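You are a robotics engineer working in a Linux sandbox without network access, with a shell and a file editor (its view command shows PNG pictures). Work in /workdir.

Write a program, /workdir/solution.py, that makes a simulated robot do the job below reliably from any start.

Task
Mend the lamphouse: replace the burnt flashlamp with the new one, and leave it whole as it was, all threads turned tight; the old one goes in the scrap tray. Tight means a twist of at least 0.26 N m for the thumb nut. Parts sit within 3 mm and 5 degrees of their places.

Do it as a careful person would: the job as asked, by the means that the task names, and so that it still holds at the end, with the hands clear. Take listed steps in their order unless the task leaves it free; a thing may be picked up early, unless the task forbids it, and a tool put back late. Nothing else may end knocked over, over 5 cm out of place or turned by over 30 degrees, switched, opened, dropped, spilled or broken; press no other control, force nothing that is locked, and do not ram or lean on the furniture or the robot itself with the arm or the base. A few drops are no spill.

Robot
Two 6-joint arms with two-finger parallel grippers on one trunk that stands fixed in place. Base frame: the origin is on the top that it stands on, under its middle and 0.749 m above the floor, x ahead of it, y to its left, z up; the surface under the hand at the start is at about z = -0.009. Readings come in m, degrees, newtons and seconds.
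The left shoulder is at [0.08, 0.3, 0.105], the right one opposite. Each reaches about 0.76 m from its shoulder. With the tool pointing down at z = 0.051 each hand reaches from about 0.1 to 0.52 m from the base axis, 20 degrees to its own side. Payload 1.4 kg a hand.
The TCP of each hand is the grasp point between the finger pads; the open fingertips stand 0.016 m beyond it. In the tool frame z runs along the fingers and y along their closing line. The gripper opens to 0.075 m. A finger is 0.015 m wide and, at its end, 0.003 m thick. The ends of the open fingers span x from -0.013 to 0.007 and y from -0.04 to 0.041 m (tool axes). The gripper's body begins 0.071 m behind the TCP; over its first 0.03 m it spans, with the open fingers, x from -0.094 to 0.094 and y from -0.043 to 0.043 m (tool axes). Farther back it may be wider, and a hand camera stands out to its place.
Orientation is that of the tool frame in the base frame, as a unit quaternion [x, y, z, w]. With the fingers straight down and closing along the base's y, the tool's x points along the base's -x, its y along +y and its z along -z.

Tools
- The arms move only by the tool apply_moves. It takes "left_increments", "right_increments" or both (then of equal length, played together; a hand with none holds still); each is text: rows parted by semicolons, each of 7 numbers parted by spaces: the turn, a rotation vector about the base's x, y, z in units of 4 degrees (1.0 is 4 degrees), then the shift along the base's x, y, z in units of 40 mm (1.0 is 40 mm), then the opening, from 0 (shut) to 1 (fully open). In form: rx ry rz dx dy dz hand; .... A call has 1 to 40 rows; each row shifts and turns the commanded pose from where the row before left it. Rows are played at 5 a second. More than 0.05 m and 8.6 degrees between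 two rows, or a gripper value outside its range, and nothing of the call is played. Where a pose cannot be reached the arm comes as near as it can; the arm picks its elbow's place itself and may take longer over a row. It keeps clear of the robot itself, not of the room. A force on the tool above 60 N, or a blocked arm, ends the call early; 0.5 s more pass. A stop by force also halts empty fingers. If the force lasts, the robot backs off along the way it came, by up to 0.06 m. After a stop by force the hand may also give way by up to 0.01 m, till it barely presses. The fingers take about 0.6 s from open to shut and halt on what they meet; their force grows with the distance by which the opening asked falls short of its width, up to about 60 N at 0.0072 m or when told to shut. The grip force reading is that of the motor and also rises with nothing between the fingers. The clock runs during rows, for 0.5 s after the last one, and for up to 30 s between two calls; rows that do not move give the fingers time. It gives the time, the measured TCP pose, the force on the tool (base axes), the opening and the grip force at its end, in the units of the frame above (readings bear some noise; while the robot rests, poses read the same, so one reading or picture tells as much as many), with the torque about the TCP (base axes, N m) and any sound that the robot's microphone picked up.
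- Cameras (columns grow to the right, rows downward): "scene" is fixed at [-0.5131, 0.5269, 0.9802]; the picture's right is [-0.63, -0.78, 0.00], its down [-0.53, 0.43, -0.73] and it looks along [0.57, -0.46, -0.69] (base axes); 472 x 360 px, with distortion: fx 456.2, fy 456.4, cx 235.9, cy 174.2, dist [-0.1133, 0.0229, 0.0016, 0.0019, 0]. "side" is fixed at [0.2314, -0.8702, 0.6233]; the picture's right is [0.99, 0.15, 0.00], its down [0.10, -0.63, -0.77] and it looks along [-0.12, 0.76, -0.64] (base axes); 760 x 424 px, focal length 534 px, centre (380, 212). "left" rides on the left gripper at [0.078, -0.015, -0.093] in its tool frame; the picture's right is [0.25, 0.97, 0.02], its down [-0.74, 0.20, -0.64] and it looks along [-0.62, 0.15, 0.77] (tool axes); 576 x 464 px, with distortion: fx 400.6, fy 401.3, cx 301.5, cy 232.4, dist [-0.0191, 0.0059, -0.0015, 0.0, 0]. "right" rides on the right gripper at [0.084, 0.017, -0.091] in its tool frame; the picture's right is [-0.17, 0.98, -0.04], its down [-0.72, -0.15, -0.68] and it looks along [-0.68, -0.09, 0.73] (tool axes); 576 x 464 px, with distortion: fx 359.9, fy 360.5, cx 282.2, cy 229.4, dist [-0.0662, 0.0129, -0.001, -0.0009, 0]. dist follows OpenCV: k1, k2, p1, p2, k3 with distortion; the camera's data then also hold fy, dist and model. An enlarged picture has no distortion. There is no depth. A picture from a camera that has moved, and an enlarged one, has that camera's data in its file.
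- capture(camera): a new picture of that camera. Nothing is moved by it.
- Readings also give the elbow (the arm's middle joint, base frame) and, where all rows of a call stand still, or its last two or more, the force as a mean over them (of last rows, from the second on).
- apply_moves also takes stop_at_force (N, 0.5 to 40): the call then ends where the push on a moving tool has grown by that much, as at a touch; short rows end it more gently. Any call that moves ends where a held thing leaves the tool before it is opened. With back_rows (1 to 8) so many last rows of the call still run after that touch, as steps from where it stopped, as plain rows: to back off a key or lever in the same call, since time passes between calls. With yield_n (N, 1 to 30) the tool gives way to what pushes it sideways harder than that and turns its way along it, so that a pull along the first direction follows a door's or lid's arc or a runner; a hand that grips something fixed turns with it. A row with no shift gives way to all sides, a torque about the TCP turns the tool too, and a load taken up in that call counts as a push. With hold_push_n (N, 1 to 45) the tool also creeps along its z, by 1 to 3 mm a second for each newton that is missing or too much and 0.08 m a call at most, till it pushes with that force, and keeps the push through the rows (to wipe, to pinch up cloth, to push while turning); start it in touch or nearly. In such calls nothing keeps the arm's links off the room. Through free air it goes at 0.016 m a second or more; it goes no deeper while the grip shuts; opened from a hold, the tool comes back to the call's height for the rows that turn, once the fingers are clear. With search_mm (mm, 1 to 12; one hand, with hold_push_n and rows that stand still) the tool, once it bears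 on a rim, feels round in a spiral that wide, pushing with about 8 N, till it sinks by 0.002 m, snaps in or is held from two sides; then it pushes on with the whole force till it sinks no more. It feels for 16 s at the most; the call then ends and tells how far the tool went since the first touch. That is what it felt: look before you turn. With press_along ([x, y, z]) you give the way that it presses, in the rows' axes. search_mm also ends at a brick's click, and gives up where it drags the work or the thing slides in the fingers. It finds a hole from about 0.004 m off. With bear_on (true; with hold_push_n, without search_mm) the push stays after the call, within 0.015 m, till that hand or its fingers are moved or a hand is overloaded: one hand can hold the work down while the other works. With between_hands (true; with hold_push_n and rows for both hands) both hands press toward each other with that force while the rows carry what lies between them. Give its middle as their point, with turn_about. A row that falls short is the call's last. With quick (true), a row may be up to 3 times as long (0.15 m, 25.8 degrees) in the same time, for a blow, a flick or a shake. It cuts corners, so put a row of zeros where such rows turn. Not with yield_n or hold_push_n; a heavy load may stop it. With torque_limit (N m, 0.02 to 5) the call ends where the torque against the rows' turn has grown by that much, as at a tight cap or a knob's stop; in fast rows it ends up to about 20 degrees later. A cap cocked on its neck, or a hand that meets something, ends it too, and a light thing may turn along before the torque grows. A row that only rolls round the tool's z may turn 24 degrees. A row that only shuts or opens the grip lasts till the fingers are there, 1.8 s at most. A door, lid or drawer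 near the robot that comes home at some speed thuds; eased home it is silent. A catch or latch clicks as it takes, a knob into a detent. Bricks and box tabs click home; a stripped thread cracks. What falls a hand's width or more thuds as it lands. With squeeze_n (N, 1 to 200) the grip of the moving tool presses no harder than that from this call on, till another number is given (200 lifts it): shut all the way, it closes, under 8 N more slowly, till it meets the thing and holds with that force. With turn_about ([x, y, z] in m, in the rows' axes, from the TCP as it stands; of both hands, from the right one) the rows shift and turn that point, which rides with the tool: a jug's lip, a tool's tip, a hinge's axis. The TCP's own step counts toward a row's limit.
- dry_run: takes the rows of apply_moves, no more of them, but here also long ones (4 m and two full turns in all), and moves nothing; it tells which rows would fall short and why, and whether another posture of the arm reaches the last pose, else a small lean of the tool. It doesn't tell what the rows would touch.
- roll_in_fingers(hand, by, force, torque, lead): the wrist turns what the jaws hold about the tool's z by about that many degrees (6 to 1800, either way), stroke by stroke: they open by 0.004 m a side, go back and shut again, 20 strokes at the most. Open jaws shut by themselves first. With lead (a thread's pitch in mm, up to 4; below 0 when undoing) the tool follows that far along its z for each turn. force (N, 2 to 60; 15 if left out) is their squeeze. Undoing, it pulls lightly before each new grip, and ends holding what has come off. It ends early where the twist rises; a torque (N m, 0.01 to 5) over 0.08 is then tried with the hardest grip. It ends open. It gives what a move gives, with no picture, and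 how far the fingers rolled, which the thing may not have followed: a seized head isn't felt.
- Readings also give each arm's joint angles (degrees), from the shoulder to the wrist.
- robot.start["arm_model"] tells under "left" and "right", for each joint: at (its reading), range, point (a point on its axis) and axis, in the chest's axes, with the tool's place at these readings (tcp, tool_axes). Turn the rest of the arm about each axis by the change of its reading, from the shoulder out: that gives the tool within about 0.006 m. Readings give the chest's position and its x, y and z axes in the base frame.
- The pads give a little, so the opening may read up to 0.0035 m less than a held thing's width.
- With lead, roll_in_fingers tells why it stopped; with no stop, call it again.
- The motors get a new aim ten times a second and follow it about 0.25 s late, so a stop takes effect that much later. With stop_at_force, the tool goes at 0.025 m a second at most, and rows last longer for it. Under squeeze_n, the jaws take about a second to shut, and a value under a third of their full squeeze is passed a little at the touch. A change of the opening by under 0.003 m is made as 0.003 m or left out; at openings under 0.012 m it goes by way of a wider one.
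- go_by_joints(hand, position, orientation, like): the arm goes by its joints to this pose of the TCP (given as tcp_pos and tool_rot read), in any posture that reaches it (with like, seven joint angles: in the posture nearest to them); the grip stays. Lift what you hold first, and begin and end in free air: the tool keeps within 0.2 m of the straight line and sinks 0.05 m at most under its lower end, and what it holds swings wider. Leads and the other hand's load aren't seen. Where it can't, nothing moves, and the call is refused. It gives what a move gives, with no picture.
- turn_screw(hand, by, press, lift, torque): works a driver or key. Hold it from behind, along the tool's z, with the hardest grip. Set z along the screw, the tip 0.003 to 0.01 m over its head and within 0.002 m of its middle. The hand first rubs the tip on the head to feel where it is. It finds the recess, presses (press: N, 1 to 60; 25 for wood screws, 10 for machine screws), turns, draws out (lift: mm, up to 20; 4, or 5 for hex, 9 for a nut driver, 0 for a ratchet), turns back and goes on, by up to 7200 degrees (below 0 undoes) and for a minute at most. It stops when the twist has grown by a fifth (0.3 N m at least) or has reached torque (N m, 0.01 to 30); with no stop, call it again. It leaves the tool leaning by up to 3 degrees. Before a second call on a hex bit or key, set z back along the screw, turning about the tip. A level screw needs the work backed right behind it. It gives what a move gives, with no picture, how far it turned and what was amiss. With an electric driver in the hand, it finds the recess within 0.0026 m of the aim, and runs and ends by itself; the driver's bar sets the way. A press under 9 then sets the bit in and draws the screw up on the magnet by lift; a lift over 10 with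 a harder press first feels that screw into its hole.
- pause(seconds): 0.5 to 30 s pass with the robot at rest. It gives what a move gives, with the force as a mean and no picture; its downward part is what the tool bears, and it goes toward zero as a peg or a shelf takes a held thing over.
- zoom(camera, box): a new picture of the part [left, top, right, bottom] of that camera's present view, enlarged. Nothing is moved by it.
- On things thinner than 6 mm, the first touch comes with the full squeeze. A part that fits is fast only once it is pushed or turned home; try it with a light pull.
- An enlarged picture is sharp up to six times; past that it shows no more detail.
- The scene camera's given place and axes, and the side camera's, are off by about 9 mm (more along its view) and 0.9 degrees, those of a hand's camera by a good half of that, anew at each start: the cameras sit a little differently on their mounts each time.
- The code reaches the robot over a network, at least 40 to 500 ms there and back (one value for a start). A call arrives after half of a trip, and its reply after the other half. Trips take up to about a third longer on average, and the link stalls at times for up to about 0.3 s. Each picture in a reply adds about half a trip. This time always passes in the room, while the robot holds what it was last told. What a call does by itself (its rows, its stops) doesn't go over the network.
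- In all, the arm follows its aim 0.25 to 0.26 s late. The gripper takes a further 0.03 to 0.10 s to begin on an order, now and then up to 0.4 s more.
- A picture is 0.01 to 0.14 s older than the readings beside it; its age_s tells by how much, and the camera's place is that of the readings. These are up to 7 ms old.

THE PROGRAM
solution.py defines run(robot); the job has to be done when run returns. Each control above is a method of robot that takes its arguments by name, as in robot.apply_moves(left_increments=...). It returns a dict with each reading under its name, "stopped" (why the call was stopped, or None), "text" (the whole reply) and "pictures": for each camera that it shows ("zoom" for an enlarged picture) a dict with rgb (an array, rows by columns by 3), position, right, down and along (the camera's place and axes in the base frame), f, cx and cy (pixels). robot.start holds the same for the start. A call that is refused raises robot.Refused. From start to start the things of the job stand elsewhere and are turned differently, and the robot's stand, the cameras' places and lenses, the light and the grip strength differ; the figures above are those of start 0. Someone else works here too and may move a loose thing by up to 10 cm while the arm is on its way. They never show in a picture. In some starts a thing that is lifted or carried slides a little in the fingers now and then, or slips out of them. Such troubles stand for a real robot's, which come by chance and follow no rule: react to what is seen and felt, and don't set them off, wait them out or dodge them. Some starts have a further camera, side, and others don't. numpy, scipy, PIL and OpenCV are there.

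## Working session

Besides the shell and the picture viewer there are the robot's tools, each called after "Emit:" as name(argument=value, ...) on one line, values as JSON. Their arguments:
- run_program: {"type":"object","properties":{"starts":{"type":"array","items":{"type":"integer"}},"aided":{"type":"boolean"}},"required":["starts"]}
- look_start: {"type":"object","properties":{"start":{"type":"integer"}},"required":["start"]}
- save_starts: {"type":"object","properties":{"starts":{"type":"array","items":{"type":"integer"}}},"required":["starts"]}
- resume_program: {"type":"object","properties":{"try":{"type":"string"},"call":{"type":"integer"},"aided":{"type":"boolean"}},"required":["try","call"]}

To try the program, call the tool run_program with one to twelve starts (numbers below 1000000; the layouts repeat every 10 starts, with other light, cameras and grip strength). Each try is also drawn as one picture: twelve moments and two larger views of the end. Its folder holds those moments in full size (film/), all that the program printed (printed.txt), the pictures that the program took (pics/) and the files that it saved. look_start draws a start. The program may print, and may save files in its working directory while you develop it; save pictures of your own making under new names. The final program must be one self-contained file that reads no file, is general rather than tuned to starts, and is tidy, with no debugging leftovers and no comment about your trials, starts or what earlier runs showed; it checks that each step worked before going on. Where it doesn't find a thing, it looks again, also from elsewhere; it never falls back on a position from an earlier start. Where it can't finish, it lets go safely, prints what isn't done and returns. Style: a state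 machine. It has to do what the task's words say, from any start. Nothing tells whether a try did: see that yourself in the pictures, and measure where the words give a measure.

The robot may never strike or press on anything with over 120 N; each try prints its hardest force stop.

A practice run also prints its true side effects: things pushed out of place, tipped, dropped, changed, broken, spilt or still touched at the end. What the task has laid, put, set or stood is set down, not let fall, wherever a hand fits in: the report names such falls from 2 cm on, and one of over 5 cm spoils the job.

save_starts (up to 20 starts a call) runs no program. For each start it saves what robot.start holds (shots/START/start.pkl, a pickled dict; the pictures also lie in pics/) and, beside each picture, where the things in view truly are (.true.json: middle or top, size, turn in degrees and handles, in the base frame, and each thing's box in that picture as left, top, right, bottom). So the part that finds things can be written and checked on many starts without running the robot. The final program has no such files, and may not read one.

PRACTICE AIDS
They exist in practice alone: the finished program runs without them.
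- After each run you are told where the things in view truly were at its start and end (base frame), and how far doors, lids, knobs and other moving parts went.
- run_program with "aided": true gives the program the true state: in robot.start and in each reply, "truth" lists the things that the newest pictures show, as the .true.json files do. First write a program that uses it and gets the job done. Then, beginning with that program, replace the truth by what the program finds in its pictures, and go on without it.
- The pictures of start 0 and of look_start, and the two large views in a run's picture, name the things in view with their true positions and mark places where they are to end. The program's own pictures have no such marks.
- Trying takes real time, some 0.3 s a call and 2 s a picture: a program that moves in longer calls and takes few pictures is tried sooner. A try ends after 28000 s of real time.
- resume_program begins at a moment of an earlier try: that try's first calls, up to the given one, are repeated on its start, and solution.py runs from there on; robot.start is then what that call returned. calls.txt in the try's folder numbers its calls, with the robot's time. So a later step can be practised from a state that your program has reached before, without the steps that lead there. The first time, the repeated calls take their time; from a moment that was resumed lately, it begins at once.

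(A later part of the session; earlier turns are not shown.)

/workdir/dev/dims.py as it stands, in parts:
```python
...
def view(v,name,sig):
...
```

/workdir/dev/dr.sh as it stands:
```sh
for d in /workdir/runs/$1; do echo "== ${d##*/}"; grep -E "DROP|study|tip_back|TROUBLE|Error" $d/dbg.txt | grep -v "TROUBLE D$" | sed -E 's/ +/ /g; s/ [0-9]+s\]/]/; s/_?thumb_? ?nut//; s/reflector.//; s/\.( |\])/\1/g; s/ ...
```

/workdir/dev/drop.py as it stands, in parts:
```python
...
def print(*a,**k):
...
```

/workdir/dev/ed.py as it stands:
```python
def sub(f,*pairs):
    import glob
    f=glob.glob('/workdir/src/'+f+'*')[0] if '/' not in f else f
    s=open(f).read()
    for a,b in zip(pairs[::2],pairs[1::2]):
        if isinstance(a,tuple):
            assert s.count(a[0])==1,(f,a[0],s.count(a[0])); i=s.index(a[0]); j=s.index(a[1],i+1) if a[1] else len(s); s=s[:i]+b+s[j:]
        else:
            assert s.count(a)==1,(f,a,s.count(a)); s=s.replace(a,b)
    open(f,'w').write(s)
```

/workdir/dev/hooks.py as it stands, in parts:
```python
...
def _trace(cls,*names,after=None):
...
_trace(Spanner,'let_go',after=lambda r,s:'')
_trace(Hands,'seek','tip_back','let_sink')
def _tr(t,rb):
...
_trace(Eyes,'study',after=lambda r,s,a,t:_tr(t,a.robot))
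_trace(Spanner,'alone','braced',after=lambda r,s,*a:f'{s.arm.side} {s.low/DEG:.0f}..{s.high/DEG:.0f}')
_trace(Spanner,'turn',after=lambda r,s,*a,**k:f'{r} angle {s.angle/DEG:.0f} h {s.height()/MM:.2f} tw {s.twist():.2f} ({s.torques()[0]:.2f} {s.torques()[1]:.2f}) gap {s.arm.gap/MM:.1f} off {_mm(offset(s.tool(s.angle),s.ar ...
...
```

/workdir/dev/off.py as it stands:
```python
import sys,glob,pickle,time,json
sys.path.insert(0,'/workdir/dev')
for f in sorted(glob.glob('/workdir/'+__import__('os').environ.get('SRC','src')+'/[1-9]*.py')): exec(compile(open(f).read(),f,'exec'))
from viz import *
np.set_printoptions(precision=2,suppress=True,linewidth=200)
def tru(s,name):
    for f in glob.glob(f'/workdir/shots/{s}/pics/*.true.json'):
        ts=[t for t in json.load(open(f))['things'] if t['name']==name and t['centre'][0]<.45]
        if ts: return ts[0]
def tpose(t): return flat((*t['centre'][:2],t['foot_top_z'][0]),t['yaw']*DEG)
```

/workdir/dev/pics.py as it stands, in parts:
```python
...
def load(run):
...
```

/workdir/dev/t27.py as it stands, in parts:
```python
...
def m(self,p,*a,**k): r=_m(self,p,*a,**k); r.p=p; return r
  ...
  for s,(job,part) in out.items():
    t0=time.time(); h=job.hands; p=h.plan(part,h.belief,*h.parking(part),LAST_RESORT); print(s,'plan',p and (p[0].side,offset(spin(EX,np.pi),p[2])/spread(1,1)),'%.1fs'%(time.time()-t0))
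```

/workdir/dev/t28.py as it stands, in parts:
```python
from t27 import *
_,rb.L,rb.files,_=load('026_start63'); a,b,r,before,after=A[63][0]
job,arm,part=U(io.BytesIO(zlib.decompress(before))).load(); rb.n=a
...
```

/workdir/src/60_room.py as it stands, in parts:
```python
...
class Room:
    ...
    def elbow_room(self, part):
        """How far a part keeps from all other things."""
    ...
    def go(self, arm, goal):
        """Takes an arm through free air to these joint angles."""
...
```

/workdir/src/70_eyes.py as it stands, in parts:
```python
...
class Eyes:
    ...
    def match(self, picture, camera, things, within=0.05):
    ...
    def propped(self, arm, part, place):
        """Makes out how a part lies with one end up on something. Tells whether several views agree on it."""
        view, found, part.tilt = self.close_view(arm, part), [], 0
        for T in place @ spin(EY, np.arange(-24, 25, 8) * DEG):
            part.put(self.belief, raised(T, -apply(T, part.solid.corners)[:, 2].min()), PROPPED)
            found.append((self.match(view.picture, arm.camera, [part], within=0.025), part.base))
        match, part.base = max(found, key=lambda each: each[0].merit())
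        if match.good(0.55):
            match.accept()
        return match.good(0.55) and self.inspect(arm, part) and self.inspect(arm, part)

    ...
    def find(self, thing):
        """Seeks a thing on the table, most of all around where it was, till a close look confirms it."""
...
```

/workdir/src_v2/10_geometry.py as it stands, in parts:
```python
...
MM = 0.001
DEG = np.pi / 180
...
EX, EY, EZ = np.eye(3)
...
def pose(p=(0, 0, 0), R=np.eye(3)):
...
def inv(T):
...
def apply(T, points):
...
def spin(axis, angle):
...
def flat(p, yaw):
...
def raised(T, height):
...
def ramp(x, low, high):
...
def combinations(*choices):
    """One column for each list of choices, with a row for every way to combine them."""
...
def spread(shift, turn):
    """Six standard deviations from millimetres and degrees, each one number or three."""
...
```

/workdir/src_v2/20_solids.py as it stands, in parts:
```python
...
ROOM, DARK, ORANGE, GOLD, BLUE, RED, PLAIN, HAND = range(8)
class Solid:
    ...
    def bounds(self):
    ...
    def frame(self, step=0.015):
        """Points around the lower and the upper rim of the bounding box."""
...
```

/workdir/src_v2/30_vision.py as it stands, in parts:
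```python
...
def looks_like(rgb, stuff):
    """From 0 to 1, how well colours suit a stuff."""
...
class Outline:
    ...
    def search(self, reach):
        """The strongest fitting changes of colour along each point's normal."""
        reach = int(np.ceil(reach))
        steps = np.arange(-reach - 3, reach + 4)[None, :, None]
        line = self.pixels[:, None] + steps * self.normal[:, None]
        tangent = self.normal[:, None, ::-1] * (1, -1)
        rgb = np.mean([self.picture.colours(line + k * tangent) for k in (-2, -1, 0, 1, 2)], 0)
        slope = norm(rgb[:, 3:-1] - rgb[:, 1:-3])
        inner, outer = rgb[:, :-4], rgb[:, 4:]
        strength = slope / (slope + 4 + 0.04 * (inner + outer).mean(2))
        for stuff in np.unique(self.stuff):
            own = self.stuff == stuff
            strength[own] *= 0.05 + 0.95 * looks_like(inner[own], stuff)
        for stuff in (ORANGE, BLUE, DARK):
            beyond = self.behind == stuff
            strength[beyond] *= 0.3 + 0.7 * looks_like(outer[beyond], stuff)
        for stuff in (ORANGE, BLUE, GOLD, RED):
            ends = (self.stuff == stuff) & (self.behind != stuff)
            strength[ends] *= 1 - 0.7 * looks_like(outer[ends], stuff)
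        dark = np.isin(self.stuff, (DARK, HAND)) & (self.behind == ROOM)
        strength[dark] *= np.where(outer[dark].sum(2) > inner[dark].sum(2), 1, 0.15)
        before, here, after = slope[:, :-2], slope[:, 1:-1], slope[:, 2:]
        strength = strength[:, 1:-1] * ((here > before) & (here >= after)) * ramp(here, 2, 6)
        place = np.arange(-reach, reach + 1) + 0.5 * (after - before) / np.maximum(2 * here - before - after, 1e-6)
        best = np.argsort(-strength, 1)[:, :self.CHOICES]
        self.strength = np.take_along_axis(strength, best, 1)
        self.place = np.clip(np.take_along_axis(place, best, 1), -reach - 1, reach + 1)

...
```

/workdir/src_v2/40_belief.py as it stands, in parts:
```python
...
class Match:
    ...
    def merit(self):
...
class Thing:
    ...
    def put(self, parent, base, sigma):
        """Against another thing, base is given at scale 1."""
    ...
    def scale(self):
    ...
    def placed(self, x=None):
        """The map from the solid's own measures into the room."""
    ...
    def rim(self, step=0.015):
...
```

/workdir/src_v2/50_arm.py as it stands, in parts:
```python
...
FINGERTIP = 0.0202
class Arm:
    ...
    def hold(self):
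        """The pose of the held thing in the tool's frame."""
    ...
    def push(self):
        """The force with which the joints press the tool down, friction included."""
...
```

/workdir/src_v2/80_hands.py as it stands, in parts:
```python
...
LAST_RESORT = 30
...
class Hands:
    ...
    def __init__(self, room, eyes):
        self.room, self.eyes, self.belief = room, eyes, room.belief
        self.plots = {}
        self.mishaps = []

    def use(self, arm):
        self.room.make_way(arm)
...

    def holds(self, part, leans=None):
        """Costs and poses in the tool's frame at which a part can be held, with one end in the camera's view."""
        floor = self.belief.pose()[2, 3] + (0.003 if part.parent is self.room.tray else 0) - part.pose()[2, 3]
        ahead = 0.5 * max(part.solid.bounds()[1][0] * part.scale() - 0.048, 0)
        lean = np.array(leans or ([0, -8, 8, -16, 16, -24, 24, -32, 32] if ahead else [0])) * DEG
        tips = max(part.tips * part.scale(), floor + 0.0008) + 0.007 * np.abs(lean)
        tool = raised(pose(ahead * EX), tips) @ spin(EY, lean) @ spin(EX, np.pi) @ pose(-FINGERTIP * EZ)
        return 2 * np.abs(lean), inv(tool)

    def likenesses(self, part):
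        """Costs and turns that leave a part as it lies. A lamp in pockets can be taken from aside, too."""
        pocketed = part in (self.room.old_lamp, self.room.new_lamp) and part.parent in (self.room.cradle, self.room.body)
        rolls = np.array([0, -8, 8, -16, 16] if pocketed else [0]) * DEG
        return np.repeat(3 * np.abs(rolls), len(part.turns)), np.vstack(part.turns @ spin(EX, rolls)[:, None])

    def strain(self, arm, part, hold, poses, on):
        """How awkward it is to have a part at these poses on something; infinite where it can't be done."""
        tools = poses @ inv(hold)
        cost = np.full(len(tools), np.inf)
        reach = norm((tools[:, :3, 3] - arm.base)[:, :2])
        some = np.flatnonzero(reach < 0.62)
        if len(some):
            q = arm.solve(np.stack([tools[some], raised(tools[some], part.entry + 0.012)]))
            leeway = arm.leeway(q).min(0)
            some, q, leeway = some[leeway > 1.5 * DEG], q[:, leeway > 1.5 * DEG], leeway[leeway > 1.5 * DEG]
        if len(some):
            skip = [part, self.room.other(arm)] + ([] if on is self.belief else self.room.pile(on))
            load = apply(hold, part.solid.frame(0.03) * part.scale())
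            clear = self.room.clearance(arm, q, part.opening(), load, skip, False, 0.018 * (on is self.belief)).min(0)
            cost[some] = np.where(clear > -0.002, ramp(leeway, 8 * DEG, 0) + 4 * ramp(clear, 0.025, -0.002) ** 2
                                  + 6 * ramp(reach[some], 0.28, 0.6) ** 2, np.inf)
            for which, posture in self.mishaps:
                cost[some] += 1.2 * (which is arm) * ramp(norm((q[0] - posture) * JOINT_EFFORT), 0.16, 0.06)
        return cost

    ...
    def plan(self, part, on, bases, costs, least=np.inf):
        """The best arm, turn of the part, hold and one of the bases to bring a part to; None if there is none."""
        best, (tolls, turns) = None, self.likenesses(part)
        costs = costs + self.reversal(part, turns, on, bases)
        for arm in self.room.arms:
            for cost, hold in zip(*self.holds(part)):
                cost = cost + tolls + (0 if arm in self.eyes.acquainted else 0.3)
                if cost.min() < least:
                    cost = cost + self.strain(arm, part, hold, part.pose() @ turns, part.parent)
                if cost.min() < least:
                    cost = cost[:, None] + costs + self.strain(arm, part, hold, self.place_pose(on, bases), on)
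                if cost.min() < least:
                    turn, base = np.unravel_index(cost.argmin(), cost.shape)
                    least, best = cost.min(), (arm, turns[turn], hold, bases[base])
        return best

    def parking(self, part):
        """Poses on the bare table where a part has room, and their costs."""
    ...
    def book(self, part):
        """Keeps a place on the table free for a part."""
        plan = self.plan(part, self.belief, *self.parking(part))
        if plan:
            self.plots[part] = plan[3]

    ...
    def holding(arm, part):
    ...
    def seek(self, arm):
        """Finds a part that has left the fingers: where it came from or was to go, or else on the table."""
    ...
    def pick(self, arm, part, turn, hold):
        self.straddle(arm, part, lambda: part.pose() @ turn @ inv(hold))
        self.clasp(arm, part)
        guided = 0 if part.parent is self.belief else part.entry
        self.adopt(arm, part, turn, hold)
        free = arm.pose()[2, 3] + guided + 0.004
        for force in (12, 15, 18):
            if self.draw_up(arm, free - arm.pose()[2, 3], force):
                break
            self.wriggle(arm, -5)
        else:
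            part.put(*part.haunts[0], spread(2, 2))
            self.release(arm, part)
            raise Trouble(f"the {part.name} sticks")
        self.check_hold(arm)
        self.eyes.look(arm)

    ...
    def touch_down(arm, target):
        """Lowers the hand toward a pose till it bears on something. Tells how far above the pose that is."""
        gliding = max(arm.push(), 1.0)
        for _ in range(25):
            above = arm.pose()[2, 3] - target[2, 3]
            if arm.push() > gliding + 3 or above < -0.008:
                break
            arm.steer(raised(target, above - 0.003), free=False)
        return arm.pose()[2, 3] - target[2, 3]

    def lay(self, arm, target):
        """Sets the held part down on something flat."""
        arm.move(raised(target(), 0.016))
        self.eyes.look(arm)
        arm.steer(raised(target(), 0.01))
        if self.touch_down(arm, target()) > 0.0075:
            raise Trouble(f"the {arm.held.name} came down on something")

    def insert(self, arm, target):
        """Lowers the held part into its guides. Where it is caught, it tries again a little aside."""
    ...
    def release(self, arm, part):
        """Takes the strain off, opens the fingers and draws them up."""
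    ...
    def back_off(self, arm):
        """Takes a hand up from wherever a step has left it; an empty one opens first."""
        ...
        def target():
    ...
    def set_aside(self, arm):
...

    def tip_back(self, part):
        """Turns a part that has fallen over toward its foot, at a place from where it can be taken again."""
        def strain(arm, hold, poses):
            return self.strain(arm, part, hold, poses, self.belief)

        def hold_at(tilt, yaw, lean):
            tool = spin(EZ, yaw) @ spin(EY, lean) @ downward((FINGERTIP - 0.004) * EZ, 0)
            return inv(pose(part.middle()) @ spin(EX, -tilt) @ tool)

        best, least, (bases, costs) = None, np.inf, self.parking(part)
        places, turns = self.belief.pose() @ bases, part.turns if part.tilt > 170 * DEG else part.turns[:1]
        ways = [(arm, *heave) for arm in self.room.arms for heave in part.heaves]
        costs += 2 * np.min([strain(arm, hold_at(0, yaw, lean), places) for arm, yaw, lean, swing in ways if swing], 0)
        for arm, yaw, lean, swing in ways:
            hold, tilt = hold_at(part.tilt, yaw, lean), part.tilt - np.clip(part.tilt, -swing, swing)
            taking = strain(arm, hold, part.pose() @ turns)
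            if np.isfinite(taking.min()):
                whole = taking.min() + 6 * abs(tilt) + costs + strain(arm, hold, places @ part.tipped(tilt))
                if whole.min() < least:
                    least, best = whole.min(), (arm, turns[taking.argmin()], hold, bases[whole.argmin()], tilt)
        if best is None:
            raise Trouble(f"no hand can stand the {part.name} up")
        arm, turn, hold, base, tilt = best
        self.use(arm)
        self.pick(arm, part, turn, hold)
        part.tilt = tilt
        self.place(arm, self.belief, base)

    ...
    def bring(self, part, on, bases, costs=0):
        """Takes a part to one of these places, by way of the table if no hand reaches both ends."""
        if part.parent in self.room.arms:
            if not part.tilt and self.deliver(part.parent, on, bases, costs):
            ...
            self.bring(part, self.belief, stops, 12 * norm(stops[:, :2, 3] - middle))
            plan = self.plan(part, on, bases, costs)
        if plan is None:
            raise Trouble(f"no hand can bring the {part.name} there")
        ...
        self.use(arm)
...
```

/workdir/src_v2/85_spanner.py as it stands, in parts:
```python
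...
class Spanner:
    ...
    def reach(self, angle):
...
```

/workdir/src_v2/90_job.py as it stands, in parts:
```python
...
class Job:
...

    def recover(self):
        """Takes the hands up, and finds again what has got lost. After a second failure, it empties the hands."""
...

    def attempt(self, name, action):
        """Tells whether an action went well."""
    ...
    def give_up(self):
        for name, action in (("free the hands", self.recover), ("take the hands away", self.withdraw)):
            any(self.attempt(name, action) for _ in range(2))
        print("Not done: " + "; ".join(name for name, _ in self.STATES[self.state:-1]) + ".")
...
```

```bash
cd /workdir && python3 - <<'E'
import sys; sys.path.insert(0,'dev')
from pics import *
for r,ns in (('026_start63',(460,464)),('026_start62',(355,)),('026_start52',(515,))):
    f=load(r)[2]
    for n in ns:
        im=cv2.imread(f[n])[:,:,::-1]; m=im.min(2)>200; print(r,n,m.mean().round(2),np.percentile(im[m],[10,50,90],axis=0).tolist())
exec(open('/workdir/dev/ed.py').read())
sub('30','''            strength[own] *= 0.05 + 0.95 * looks_like(inner[own], stuff)
''','''            glare = (stuff == GOLD) * ramp((inner[own] / self.picture.gain)[..., :2].min(-1), 205, 235)
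            strength[own] *= 0.05 + 0.95 * np.maximum(looks_like(inner[own], stuff), glare)
''')
sub('80',
('    def holds(self, part, leans=None):','    def likenesses'),'''    def holds(self, part, leans=None):
        """Costs and poses in the tool's frame at which a part can be held, at best with one end in the camera's view."""
        floor = self.belief.pose()[2, 3] + (0.003 if part.parent is self.room.tray else 0) - part.pose()[2, 3]
        end = part.solid.bounds()[1][0] * part.scale()
        ahead = 0.5 * max(end - 0.048, 0)
        along, lean = combinations([ahead, -0.6 * end, 0.6 * end] if ahead else [0],
                                   np.array(leans or ([0, -8, 8, -16, 16, -24, 24, -32, 32] if ahead else [0])) * DEG)
        tips = max(part.tips * part.scale(), floor + 0.0008) + 0.007 * np.abs(lean)
        tool = raised(pose(np.outer(along, EX)), tips) @ spin(EY, lean) @ spin(EX, np.pi) @ pose(-FINGERTIP * EZ)
        return 2 * np.abs(lean) + 2 * LAST_RESORT * (along != ahead), inv(tool)

''',
'''    def strain(self, arm, part, hold, poses, on):
        """How awkward it is to have a part at these poses on something; infinite where it can't be done."""''',
'''    def strain(self, arm, part, hold, poses, on, laden=True):
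        """How awkward it is to have a part at these poses on something; infinite where it can't be done."""''',
'''            load = apply(hold, part.solid.frame(0.03) * part.scale())
''','''            load = apply(hold, part.solid.frame(0.03) * part.scale()) if laden else np.zeros((0, 3))
''',
'''np.where(clear > -0.002, ramp(leeway, 8 * DEG, 0) + 4 * ramp(clear, 0.025, -0.002) ** 2
                                  + 6 * ramp(reach[some], 0.28, 0.6) ** 2, np.inf)''',
'''np.where(clear > -0.005, ramp(leeway, 8 * DEG, 0) + 4 * ramp(clear, 0.025, -0.002) ** 2
                                  + 6 * ramp(reach[some], 0.28, 0.6) ** 2, np.inf)
            cost[some] -= LAST_RESORT * (clear < -0.002) * clear / MM''',
'self.strain(arm, part, hold, part.pose() @ turns, part.parent)','self.strain(arm, part, hold, part.pose() @ turns, part.parent, laden=False)',
'''        def strain(arm, hold, poses):
            return self.strain(arm, part, hold, poses, self.belief)''','''        def strain(arm, hold, poses, laden=True):
            return self.strain(arm, part, hold, poses, self.belief, laden)''',
'taking = strain(arm, hold, part.pose() @ turns)','taking = strain(arm, hold, part.pose() @ turns, laden=False)',
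'plan = self.plan(part, self.belief, *self.parking(part))','plan = self.plan(part, self.belief, *self.parking(part), LAST_RESORT)',
'guided = 0 if part.parent is self.belief else part.entry','guided = 0 if part.parent is self.belief and self.room.elbow_room(part) > 0.008 else part.entry',
'''        self.mishaps = []
''','''        self.mishaps = []
        self.balked = False
''',
'''        """Sets the held part down on something flat."""''','''        """Sets the held part down on something flat. If it bears early twice running, it is the hold that is askew."""''',
'''        if self.touch_down(arm, target()) > 0.0075:
''','''        self.balked = self.touch_down(arm, target()) > 0.0075 and not self.balked
        if self.balked:
''',
'''        gliding = max(arm.push(), 1.0)
        for _ in range(25):''','''        gliding = max(arm.push(), 1.0)
        for _ in range(20 + int((arm.pose() - target)[2, 3] / 0.003)):''',
'''    def tip_back(self, part):''','''    def abandon(self, arm):
        """Lowers what a hand holds onto whatever lies below, and lets go."""
        part = arm.held
        self.touch_down(arm, raised(arm.pose(), self.belief.pose()[2, 3] - part.rim()[:, 2].min()))
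        part.tilt = 0
        part.put(self.belief, inv(self.belief.pose()) @ part.pose(), spread(4, 4))
        self.release(arm, part)

    def tip_back(self, part):''',
'''            plan = self.plan(part, on, bases, costs)
        if plan is None:''','''        plan = plan or self.plan(part, on, bases, costs)
        if plan is None:''')
sub('90',
('    def recover(self):','    def attempt'),'''    def raise_hands(self):
        """Takes the hands up. After a second failure, it has them set aside what they hold."""
        self.room.bracing = None
        for arm in self.room.arms:
            if arm.held and not self.hands.holding(arm, arm.held):
                self.hands.seek(arm)
            else:
                self.hands.back_off(arm)
            if arm.held and self.failures > 1:
                self.hands.set_aside(arm)

    def empty_hands(self):
        for arm in self.room.arms:
            if arm.held:
                self.hands.abandon(arm)

    def recover(self):
        """Gets the hands clear, and finds again what has got lost."""
        self.raise_hands()
        for thing in self.room.things:
            if thing.parent is None and thing.mark:
                self.eyes.find(thing)

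''',
'''        for name, action in (("free the hands", self.recover), ("take the hands away", self.withdraw)):
            any(self.attempt(name, action) for _ in range(2))''','''        for action in (self.raise_hands, self.empty_hands, self.withdraw):
            any(self.attempt("let go safely", action) for _ in range(2))''')
sub('70','''            found.append((self.match(view.picture, arm.camera, [part], within=0.025), part.base))
        match, part.base = max(found, key=lambda each: each[0].merit())
''','''            match = self.match(view.picture, arm.camera, [part], within=0.025)
            lowest = apply(inv(self.belief.pose(match.x)) @ part.placed(match.x), part.solid.corners)[:, 2].min()
            found.append((match.merit() - 20 * ramp(lowest, -0.003, -0.012), match, part.base))
        _, match, part.base = max(found, key=lambda each: each[0])
''')
E
grep -n "def raised" -A4 src/10_geometry.py; grep -n "def combinations" -A4 src/10_geometry.py
cd dev; sed -i 's/p=h.plan(part,h.belief,\*h.parking(part),LAST_RESORT)/p=h.plan(part,h.belief,*h.parking(part))/' t27.py; python3 t27.py; python3 t22.py hood
```

```text
026_start63 460 0.08 [[252.0, 252.0, 223.0], [255.0, 255.0, 254.0], [255.0, 255.0, 255.0]]
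026_start63 464 0.22 [[242.0, 217.0, 204.0], [254.0, 253.0, 252.0], [255.0, 255.0, 255.0]]
026_start62 355 0.28 [[253.0, 228.0, 208.0], [255.0, 254.0, 241.0], [255.0, 255.0, 255.0]]
026_start52 515 0.05 [[235.0, 238.0, 217.0], [236.0, 239.0, 242.0], [237.0, 240.0, 244.0]]
71:def raised(T, height):
72-    return pose(np.multiply.outer(height, EZ)) @ T
73-
74-
75-def spun_like(T, axis, model):
109:def combinations(*choices):
110-    """One column for each list of choices, with a row for every way to combine them."""
111-    return [grid.ravel() for grid in np.meshgrid(*choices, indexing="ij")]
112-
113-
52 485 False room 0.0 | 0.60 0.74 0.89 -> True pitch 10.2 roll -1.5 room -1.5 (11, array([-2., -5.,  0.]))
52 503 False room -2.0 | 0.63 0.88 0.82 -> True pitch 10.2 roll -0.6 room -1.5 (11, array([-2., -5.,  1.]))
52 529 False room 0.7 | 0.92 0.90 0.90 -> True pitch 10.3 roll 0.3 room -1.4 (11, array([-2., -8.,  3.]))
52 554 False room 88.3 | -> False pitch 24.0 roll 0.0 room 94.6 (11, array([ 65., -67.,  17.]))
55 284 False room -11.5 | 0.90 0.85 0.82 -> True pitch 19.7 roll 0.5 room -0.3 (20, array([-8.,  1., -2.]))
57 308 False room -17.6 | -> False pitch -16.0 roll 0.0 room -9.8 (38, array([12., 73., 15.]))
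58 466 False room -5.9 | 0.91 0.93 0.85 -> True pitch -5.2 roll 1.3 room 0.4 (5, array([-9.,  6.,  2.]))
58 484 False room 0.3 | 0.95 0.75 0.87 -> True pitch -5.2 roll 1.2 room -0.2 (5, array([-8.,  6.,  2.]))
58 501 False room -16.0 | -> False pitch 16.0 roll 0.0 room -6.3 (5, array([-63.,  62.,  15.]))
60 333 True room -2.1 | 0.82 0.65 0.61 -> True pitch 26.3 roll -5.1 room -1.9 (128, array([ -2., -11., -12.]))
62 325 False room -3.3 | 0.98 0.98 0.96 -> True pitch 0.2 roll -0.1 room 3.6 (0, array([ 0., -3., -0.]))
62 343 True room 2.8 | 0.99 0.99 0.87 -> True pitch -0.2 roll 0.2 room 3.1 (0, array([ 0., -3.,  1.]))
56 403 False room -0.2 | -> False pitch 0.0 roll 0.0 room -0.2 (13, array([   8., -216.,  -17.]))
56 417 False room -0.0 | -> False pitch 24.0 roll 0.0 room 4.8 (13, array([  17., -141.,    7.]))
56 430 False room 1.9 | -> False pitch 16.0 roll 0.0 room 6.2 (13, array([  54., -254.,   -1.]))
63 456 False room 14.4 | 0.91 0.57 1.00 -> True pitch 1.2 roll 0.6 room 13.8 (0, array([4., 2., 0.]))
52 plan ('right', array([-13.8 ,   0.  , -24.52,   0.  ,   8.  ,   0.  ])) 0.1s
55 plan ('right', array([-22.64,   0.  , -14.15,   0.  ,  24.  ,   0.  ])) 0.9s
58 plan ('left', array([-11.15,   0.  , -25.15,   0.  ,   0.  ,   0.  ])) 0.3s
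60 plan ('right', array([ 32.95,   0.  , -36.02,   0.  ,  32.  ,   0.  ])) 0.4s
62 plan ('right', array([-13.14,   0.  , -25.43,   0.  ,   0.  ,   0.  ])) 0.3s
63 plan ('left', array([-14.78,   0.  , -24.52,   0.  ,   8.  ,   0.  ])) 0.5s
40 397 true 180 share 0.95 vs 0.96 (0) merit 51.4 vs 46.0 (0) [46.04 10.3   8.64 51.42]
40 559 true 180 share 0.93 vs 0.93 (0) merit 48.8 vs 41.7 (0) [ 41.67 -10.9    1.87  48.77]
40 607 true 180 share 0.96 vs 0.97 (0) merit 51.3 vs 45.5 (0) [45.53 -0.51  1.62 51.29]
41 446 true 0 share 0.93 vs 0.64 (180) merit 41.5 vs 22.3 (180) [41.46  0.95  2.   22.29]
41 608 true 90 share 0.91 vs 0.55 (180) merit 41.7 vs 8.1 (180) [ 5.26 41.75 41.15  8.13]
41 658 true 0 share 0.93 vs 0.63 (180) merit 39.5 vs 17.6 (180) [39.53  6.7   6.92 17.61]
43 413 true 90 share 0.78 vs 0.32 (0) merit 32.6 vs -7.9 (0) [ -7.88  32.59  31.25 -17.73]
43 539 true 90 share 0.89 vs 0.43 (180) merit 44.2 vs 3.6 (180) [-8.95 36.39 44.17  3.62]
43 583 true 90 share 0.93 vs 0.46 (0) merit 43.7 vs 5.0 (180) [ 3.17 29.23 43.71  4.97]
43 632 true 0 share 0.92 vs 0.63 (180) merit 41.8 vs 21.2 (180) [41.77  1.03  1.34 21.19]
45 436 true 0 share 0.82 vs 0.49 (180) merit 35.0 vs 10.5 (180) [34.97  0.55  1.82 10.51]
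45 556 true 90 share 0.79 vs 0.42 (180) merit 33.6 vs 0.5 (0) [ 0.46 33.57 12.92  0.46]
46 370 true 0 share 0.96 vs 0.65 (90) merit 42.8 vs 18.5 (90) [42.77 18.48 17.34 15.24]
46 499 true 0 share 0.86 vs 0.46 (180) merit 36.5 vs 4.5 (180) [ 36.49  -7.17 -18.07   4.54]
47 466 true 90 share 0.91 vs 0.52 (0) merit 45.2 vs 6.8 (0) [ 6.77 33.59 45.22  3.07]
47 591 true 180 share 0.95 vs 0.94 (0) merit 49.8 vs 44.6 (0) [44.63 12.26  1.15 49.83]
47 1211 true 180 share 0.99 vs 0.99 (0) merit 51.9 vs 48.8 (0) [48.76  3.25 -0.28 51.91]
48 428 true 0 share 0.65 vs 0.52 (180) merit 22.8 vs 8.7 (180) [22.76 -1.57  5.77  8.75]
48 535 true 0 share 0.91 vs 0.64 (180) merit 39.6 vs 21.6 (180) [39.63  7.6  13.74 21.55]
48 592 true 0 share 0.97 vs 0.65 (180) merit 45.9 vs 22.0 (180) [45.93  2.65  8.4  22.04]
61 534 true 90 share 0.90 vs 0.58 (180) merit 41.5 vs 12.0 (180) [-2.85 41.52 29.89 12.  ]
61 684 true 0 share 0.96 vs 0.64 (180) merit 40.2 vs 16.0 (180) [40.15  5.72  7.14 16.01]
```

```bash
cd /workdir && python3 - <<'E'
exec(open('/workdir/dev/ed.py').read())
sub('70','''            match = self.match(view.picture, arm.camera, [part], within=0.025)
            lowest = apply(inv(self.belief.pose(match.x)) @ part.placed(match.x), part.solid.corners)[:, 2].min()
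            found.append((match.merit() - 20 * ramp(lowest, -0.003, -0.012), match, part.base))
        _, match, part.base = max(found, key=lambda each: each[0])
''','''            found.append((self.match(view.picture, arm.camera, [part], within=0.025), part.base))
        match, part.base = max(found, key=lambda each: each[0].merit())
''')
E
cat dev/fk.sh dev/build.py; time bash dev/fk.sh 2>&1 | tail -30; python3 dev/build.py && python3 dev/smoke.py | tail -5; cp builds/final_v1.py solution.py
```

```text
#!/bin/bash
# fk.sh move : fake on all ten layouts
cd /workdir/dev; python3 fake.py ${1:--} 0 1 2 3 > /tmp/f1 2>&1 & python3 fake.py ${1:--} 5 6 7 8 9 > /tmp/f2 2>&1; wait; cat /tmp/f1 /tmp/f2 | tail -12 | sed -E 's/(plate|hood|hlamp|nut):[LR]-?[0-9]+ ?//g' | cut -c1-${W:-300}
import sys,glob,zlib,base64,re,os,shutil
s=''.join(open(f).read() for f in sorted(glob.glob('/workdir/src/*.py')))
for f in sys.argv[1:]:
    if f.endswith('.pkl'): s+='\nBLOB=%r\nNCALL[0]=%s\n'%(base64.b64encode(zlib.compress(open(f,'rb').read())),re.search(r'state(\d+)',f).group(1))
    elif '=' in f: s+='\n'+f+'\n'
    else: s+='\n'+open(f).read()
open('/workdir/solution.py','w').write(s.rstrip()+'\n'); compile(s,'solution.py','exec')
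n=max(int(d[:3]) for d in os.listdir('/workdir/runs'))+1
os.makedirs('/workdir/builds',exist_ok=True); shutil.copy('/workdir/solution.py',f'/workdir/builds/{n:03d}.py'); print('built for run',n)
0 None 0 ok sim 894s cpu 32s clear 12 rows 1245 strokeR250 strokeL210 
1 None 1 ok sim 808s cpu 25s clear 11 rows 905 strokeL255 strokeL260 
2 None 2 ok sim 923s cpu 35s clear 7 rows 1342 strokeR250 strokeL190 route right c=10 rows=34 2.2s 
3 None 3 ok sim 831s cpu 25s clear 9 rows 927 strokeL200 strokeL260 
5 None 5 ok sim 843s cpu 33s clear 9 rows 1055 strokeL240 strokeL250 route right c=9 rows=33 3.5s route right c=15 rows=33 3.4s route left c=19 rows=31 2.3s 
6 None 6 ok sim 828s cpu 31s clear 12 rows 986 strokeL240 strokeL250 
7 None 7 ok sim 855s cpu 26s clear 0 rows 1005 route left c=0 rows=13 0.6s strokeL185 route left c=0 rows=6 0.2s strokeL255 
8 None 8 ok sim 844s cpu 28s clear 11 rows 962 strokeL235 strokeL245 
9 None 9 ok sim 811s cpu 19s clear 8 rows 909 strokeL245 strokeL250 
built for run 27
smoke ok after 10 calls
real	2m19.176s
user	4m18.980s
sys	0m0.649s
```

```bash
cd /workdir/dev && cat fake.py | head -90; SRC=src_v2 python3 fake.py - 7 | cut -c1-500 & python3 fake.py - 7 | cut -c1-500; wait
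```

```text
# kinematic fake: no physics, eyes replaced by truth; tests planning only
from off import *
import traceback,os,off
if os.environ.get('HOOKS'): os.environ['DBG']='/tmp/fakedbg'; exec(open('/workdir/dev/hooks.py').read(),off.__dict__)
class Fake:
    class Refused(Exception): pass
    def __init__(s,k): s.start=pickle.load(open(f'/workdir/shots/{k}/start.pkl','rb')); s.t=0; s.calls=0; s.last=s.start
    def capture(s,camera): return {'pictures':s.start['pictures']}
    def go_by_joints(s,**k): return s.start
def layout(k,move=None,rng=None):
    L={}
    for n in ('lamphouse body','leaflet','scrap tray','lamp cradle'):
        t=next((t for t in (tru(k%10+10*j,n) for j in range(4)) if t),None)
        L[n]=flat((*t['centre'][:2],0),(wrap(t['yaw']*DEG+np.pi/2,np.pi)-np.pi/2))
        if n=='lamphouse body': sc=t['size'][0]/.23
    return L,sc
def trial(k,move=None,seed=0,verbose=True):
    rb=Fake(k); job=Job(rb); R=job.room; B=R.belief; L,sc=layout(k); B.x[R.body.size]=sc-1; B.random=np.random.default_rng(seed); rng=B.random
    stats={'minclear':1,'rows':0}; paths=[]; notes=[]
    def play(self,aims,gaps=None,**o):
        aims=self.within_limits(np.array(aims),.6*DEG); gaps=np.broadcast_to(self.asked if gaps is None else gaps,len(aims))
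        T=self.read_pose(np.vstack([self.aim,aims])); d=offset(T[:-1],T[1:]); f=3 if o.get('quick') else 1
        assert norm(d[:,:3]).max()<.05*f and norm(d[:,3:]).max()<8.6*DEG*f,(norm(d[:,:3]).max(),norm(d[:,3:]).max()/DEG)
        paths.append(T[:,:3,3]); self.aim=self.q=aims[-1]; self.asked=gaps[-1]; self.gap=self.asked if self.asked else self.wide; self.solid=finger_shape(self.gap); rb.t+=.2*len(aims)+.7
    Arm.reaim=lambda s:setattr(s,"adrift",False); Arm.play=play; Arm.refuses=lambda s,p:False; Arm.wide=0
    def clasp(s,arm,part): arm.wide=part.width*sc; arm.grip(0)
    Hands.clasp=clasp
    def td(arm,target): arm.move(target); return 0
    Hands.touch_down=staticmethod(td)
    Spanner.twist=lambda s,readings=1: (s.height()<1e-5)*.6
    Eyes.look=lambda s,*a,**k: True
    def glance(s,arm): s.bare=R.outside(CHART,R.things)<0 if hasattr(R,"outside") else R.among_things()
    Eyes.glance=glance; Eyes.measure_fingers=lambda s,a:None
    View.__init__=lambda s,*a:None
    ov=Eyes.__dict__.get('_ov',Eyes.overview); Eyes._ov=ov
    Eyes.overview=lambda s: ov(s)[:0]
    names={R.body:'lamphouse body',R.leaflet:'leaflet',R.tray:'scrap tray',R.cradle:'lamp cradle'}
    def spot(s,views,thing,wrong=()):
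        thing.put(B,L[names[thing]],ANYWHERE)
        if thing is R.cradle and move:
            th=getattr(R,move); b0=th.base
            for _ in range(100):
                th.base=pose(rot(EZ*rng.uniform(0,TURN))[0]*rng.uniform(.06,.1))@b0@spin(EZ,rng.uniform(-.3,.3))
                if all(o.distance(th.rim()).min()>.015 for o in R.known(R.pile(th))) and th.base[0,3]>.1: break
            else: th.base=b0
        return True
    Eyes.spot=spot
    go=Room.__dict__.get('_go',Room.go); Room._go=go
    rt=Room.__dict__.get('_rt',Room.route); Room._rt=rt
    def route(s,arm,goal,margin):
        t0=time.time(); p=rt(s,arm,goal,margin); c=s.clearance(arm,p).min(); stats['minclear']=min(stats['minclear'],c); stats['rows']+=len(p)
        if c<.004 or time.time()-t0>2 or len(p)>60: notes.append('route %s c=%.0f rows=%d %.1fs'%(arm.side,c*1000,len(p),time.time()-t0))
        return p
    Room.route=route
    pk=Hands.__dict__.get('_pk',Hands.pick); Hands._pk=pk
    def pick(s,arm,part,turn,hold): notes.append('%s:%s%.0f'%(part.name.split()[-1][-5:],arm.side[0].upper(),np.arcsin(hold[2,0])/DEG)); pk(s,arm,part,turn,hold)
    Hands.pick=pick
    un=Spanner.__dict__.get('_un',Spanner.undo); Spanner._un=un
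    def undo(s): notes.append('stroke%s%.0f'%(s.arm.side[0].upper(),(s.high-s.low)/DEG)); un(s)
    Spanner.undo=undo
    br=Spanner.__dict__.get('_br',Spanner.braced); Spanner._br=br
    def brace(s,n):
        br(s,n)
        if not s.helper: return s
        a,ra=s.arm.bulk(s.arm.solve(s.tool(np.linspace(s.low,s.high,9))),.04); b,rb_=s.helper.arm.bulk(s.helper.arm.q)
        notes.append('brace%s%.0f/%.0fmm'%(s.arm.side[0].upper(),(s.high-s.low)/DEG,min((cdist(x,b)-rb_-ra[:,None]).min() for x in a)/MM))
        return s
    Spanner.braced=brace; R.slippery=bool(os.environ.get('SLIP'))
    t0=time.time(); im=np.full((325,650,3),255,np.uint8); px=lambda p:np.int32(np.stack([(.65-p[...,1])*500,(.55-p[...,0])*500],-1)); ok='ok'
    def snap():
        im[cv2.resize(job.eyes.bare[::-1,::-1].astype(np.uint8),(650,325))>0]=225
        for th in R.known([R.stand]): cv2.polylines(im,[cv2.convexHull(px(th.rim()))],True,(0,0,0))
        for a in R.arms: cv2.circle(im,tuple(px(a.base).tolist()),20,(0,0,0))
    for name,f in job.STATES:
        try: f(job,R)
        except Trouble as e: ok='FAIL %s: %s'%(name,e); snap(); break
        if 'scrap' in name: snap()
    for p in paths: cv2.polylines(im,[px(p)],False,(255,120,120))
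    cv2.putText(im,f'{k} {move}',(3,14),0,.5,(0,0,200))
    print(k,move,seed,ok,'sim %.0fs cpu %.0fs'%(rb.t,time.time()-t0),'clear %.0f'%(stats['minclear']*1000),'rows',stats['rows'],' '.join(notes),flush=True)
    return im
if __name__=='__main__':
    mv=None if sys.argv[1]=='-' else sys.argv[1]
    sheet([trial(k%40,mv,k) for k in map(int,sys.argv[2:])],3,'/workdir/view/m.png')
7 None 7 ok sim 855s cpu 28s clear 0 rows 1005 route left c=0 rows=13 0.6s strokeL185 route left c=0 rows=6 0.2s strokeL255 plate:L-16 hood:R0 hlamp:R0 hlamp:L-8 hood:R0 plate:L-16 nut:L0 nut:L0
7 None 7 ok sim 855s cpu 28s clear 0 rows 1005 route left c=0 rows=13 0.6s strokeL185 route left c=0 rows=6 0.2s strokeL255 plate:L-16 hood:R0 hlamp:R0 hlamp:L-8 hood:R0 plate:L-16 nut:L0 nut:L0
```

```bash
cd /workdir
python3 - <<'E'
exec(open('/workdir/dev/ed.py').read())
sub('/workdir/dev/hooks.py',"_trace(Hands,'seek','tip_back','let_sink')","_trace(Hands,'seek','tip_back','let_sink','abandon')",
"_trace(Spanner,'alone'","_trace(Eyes,'propped',after=lambda r,s,a,t,p:'pitch %.0f roll %.0f'%tuple(np.arcsin(t.pose()[2,:2])/DEG))\n_trace(Spanner,'alone'")
sub('/workdir/dev/dr.sh','DROP|study|','DROP|study|propped|abandon|')
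E
python3 dev/build.py dev/hooks.py dev/drop.py STOP=13 "MODE='route'" "DROP_STATES=set()" Job.TRIES=4 && python3 dev/smoke.py | tail -2
```

```text
built for run 27
sim 0.0 calls 9 real 0 cpu 1
smoke ok after 10 calls
```

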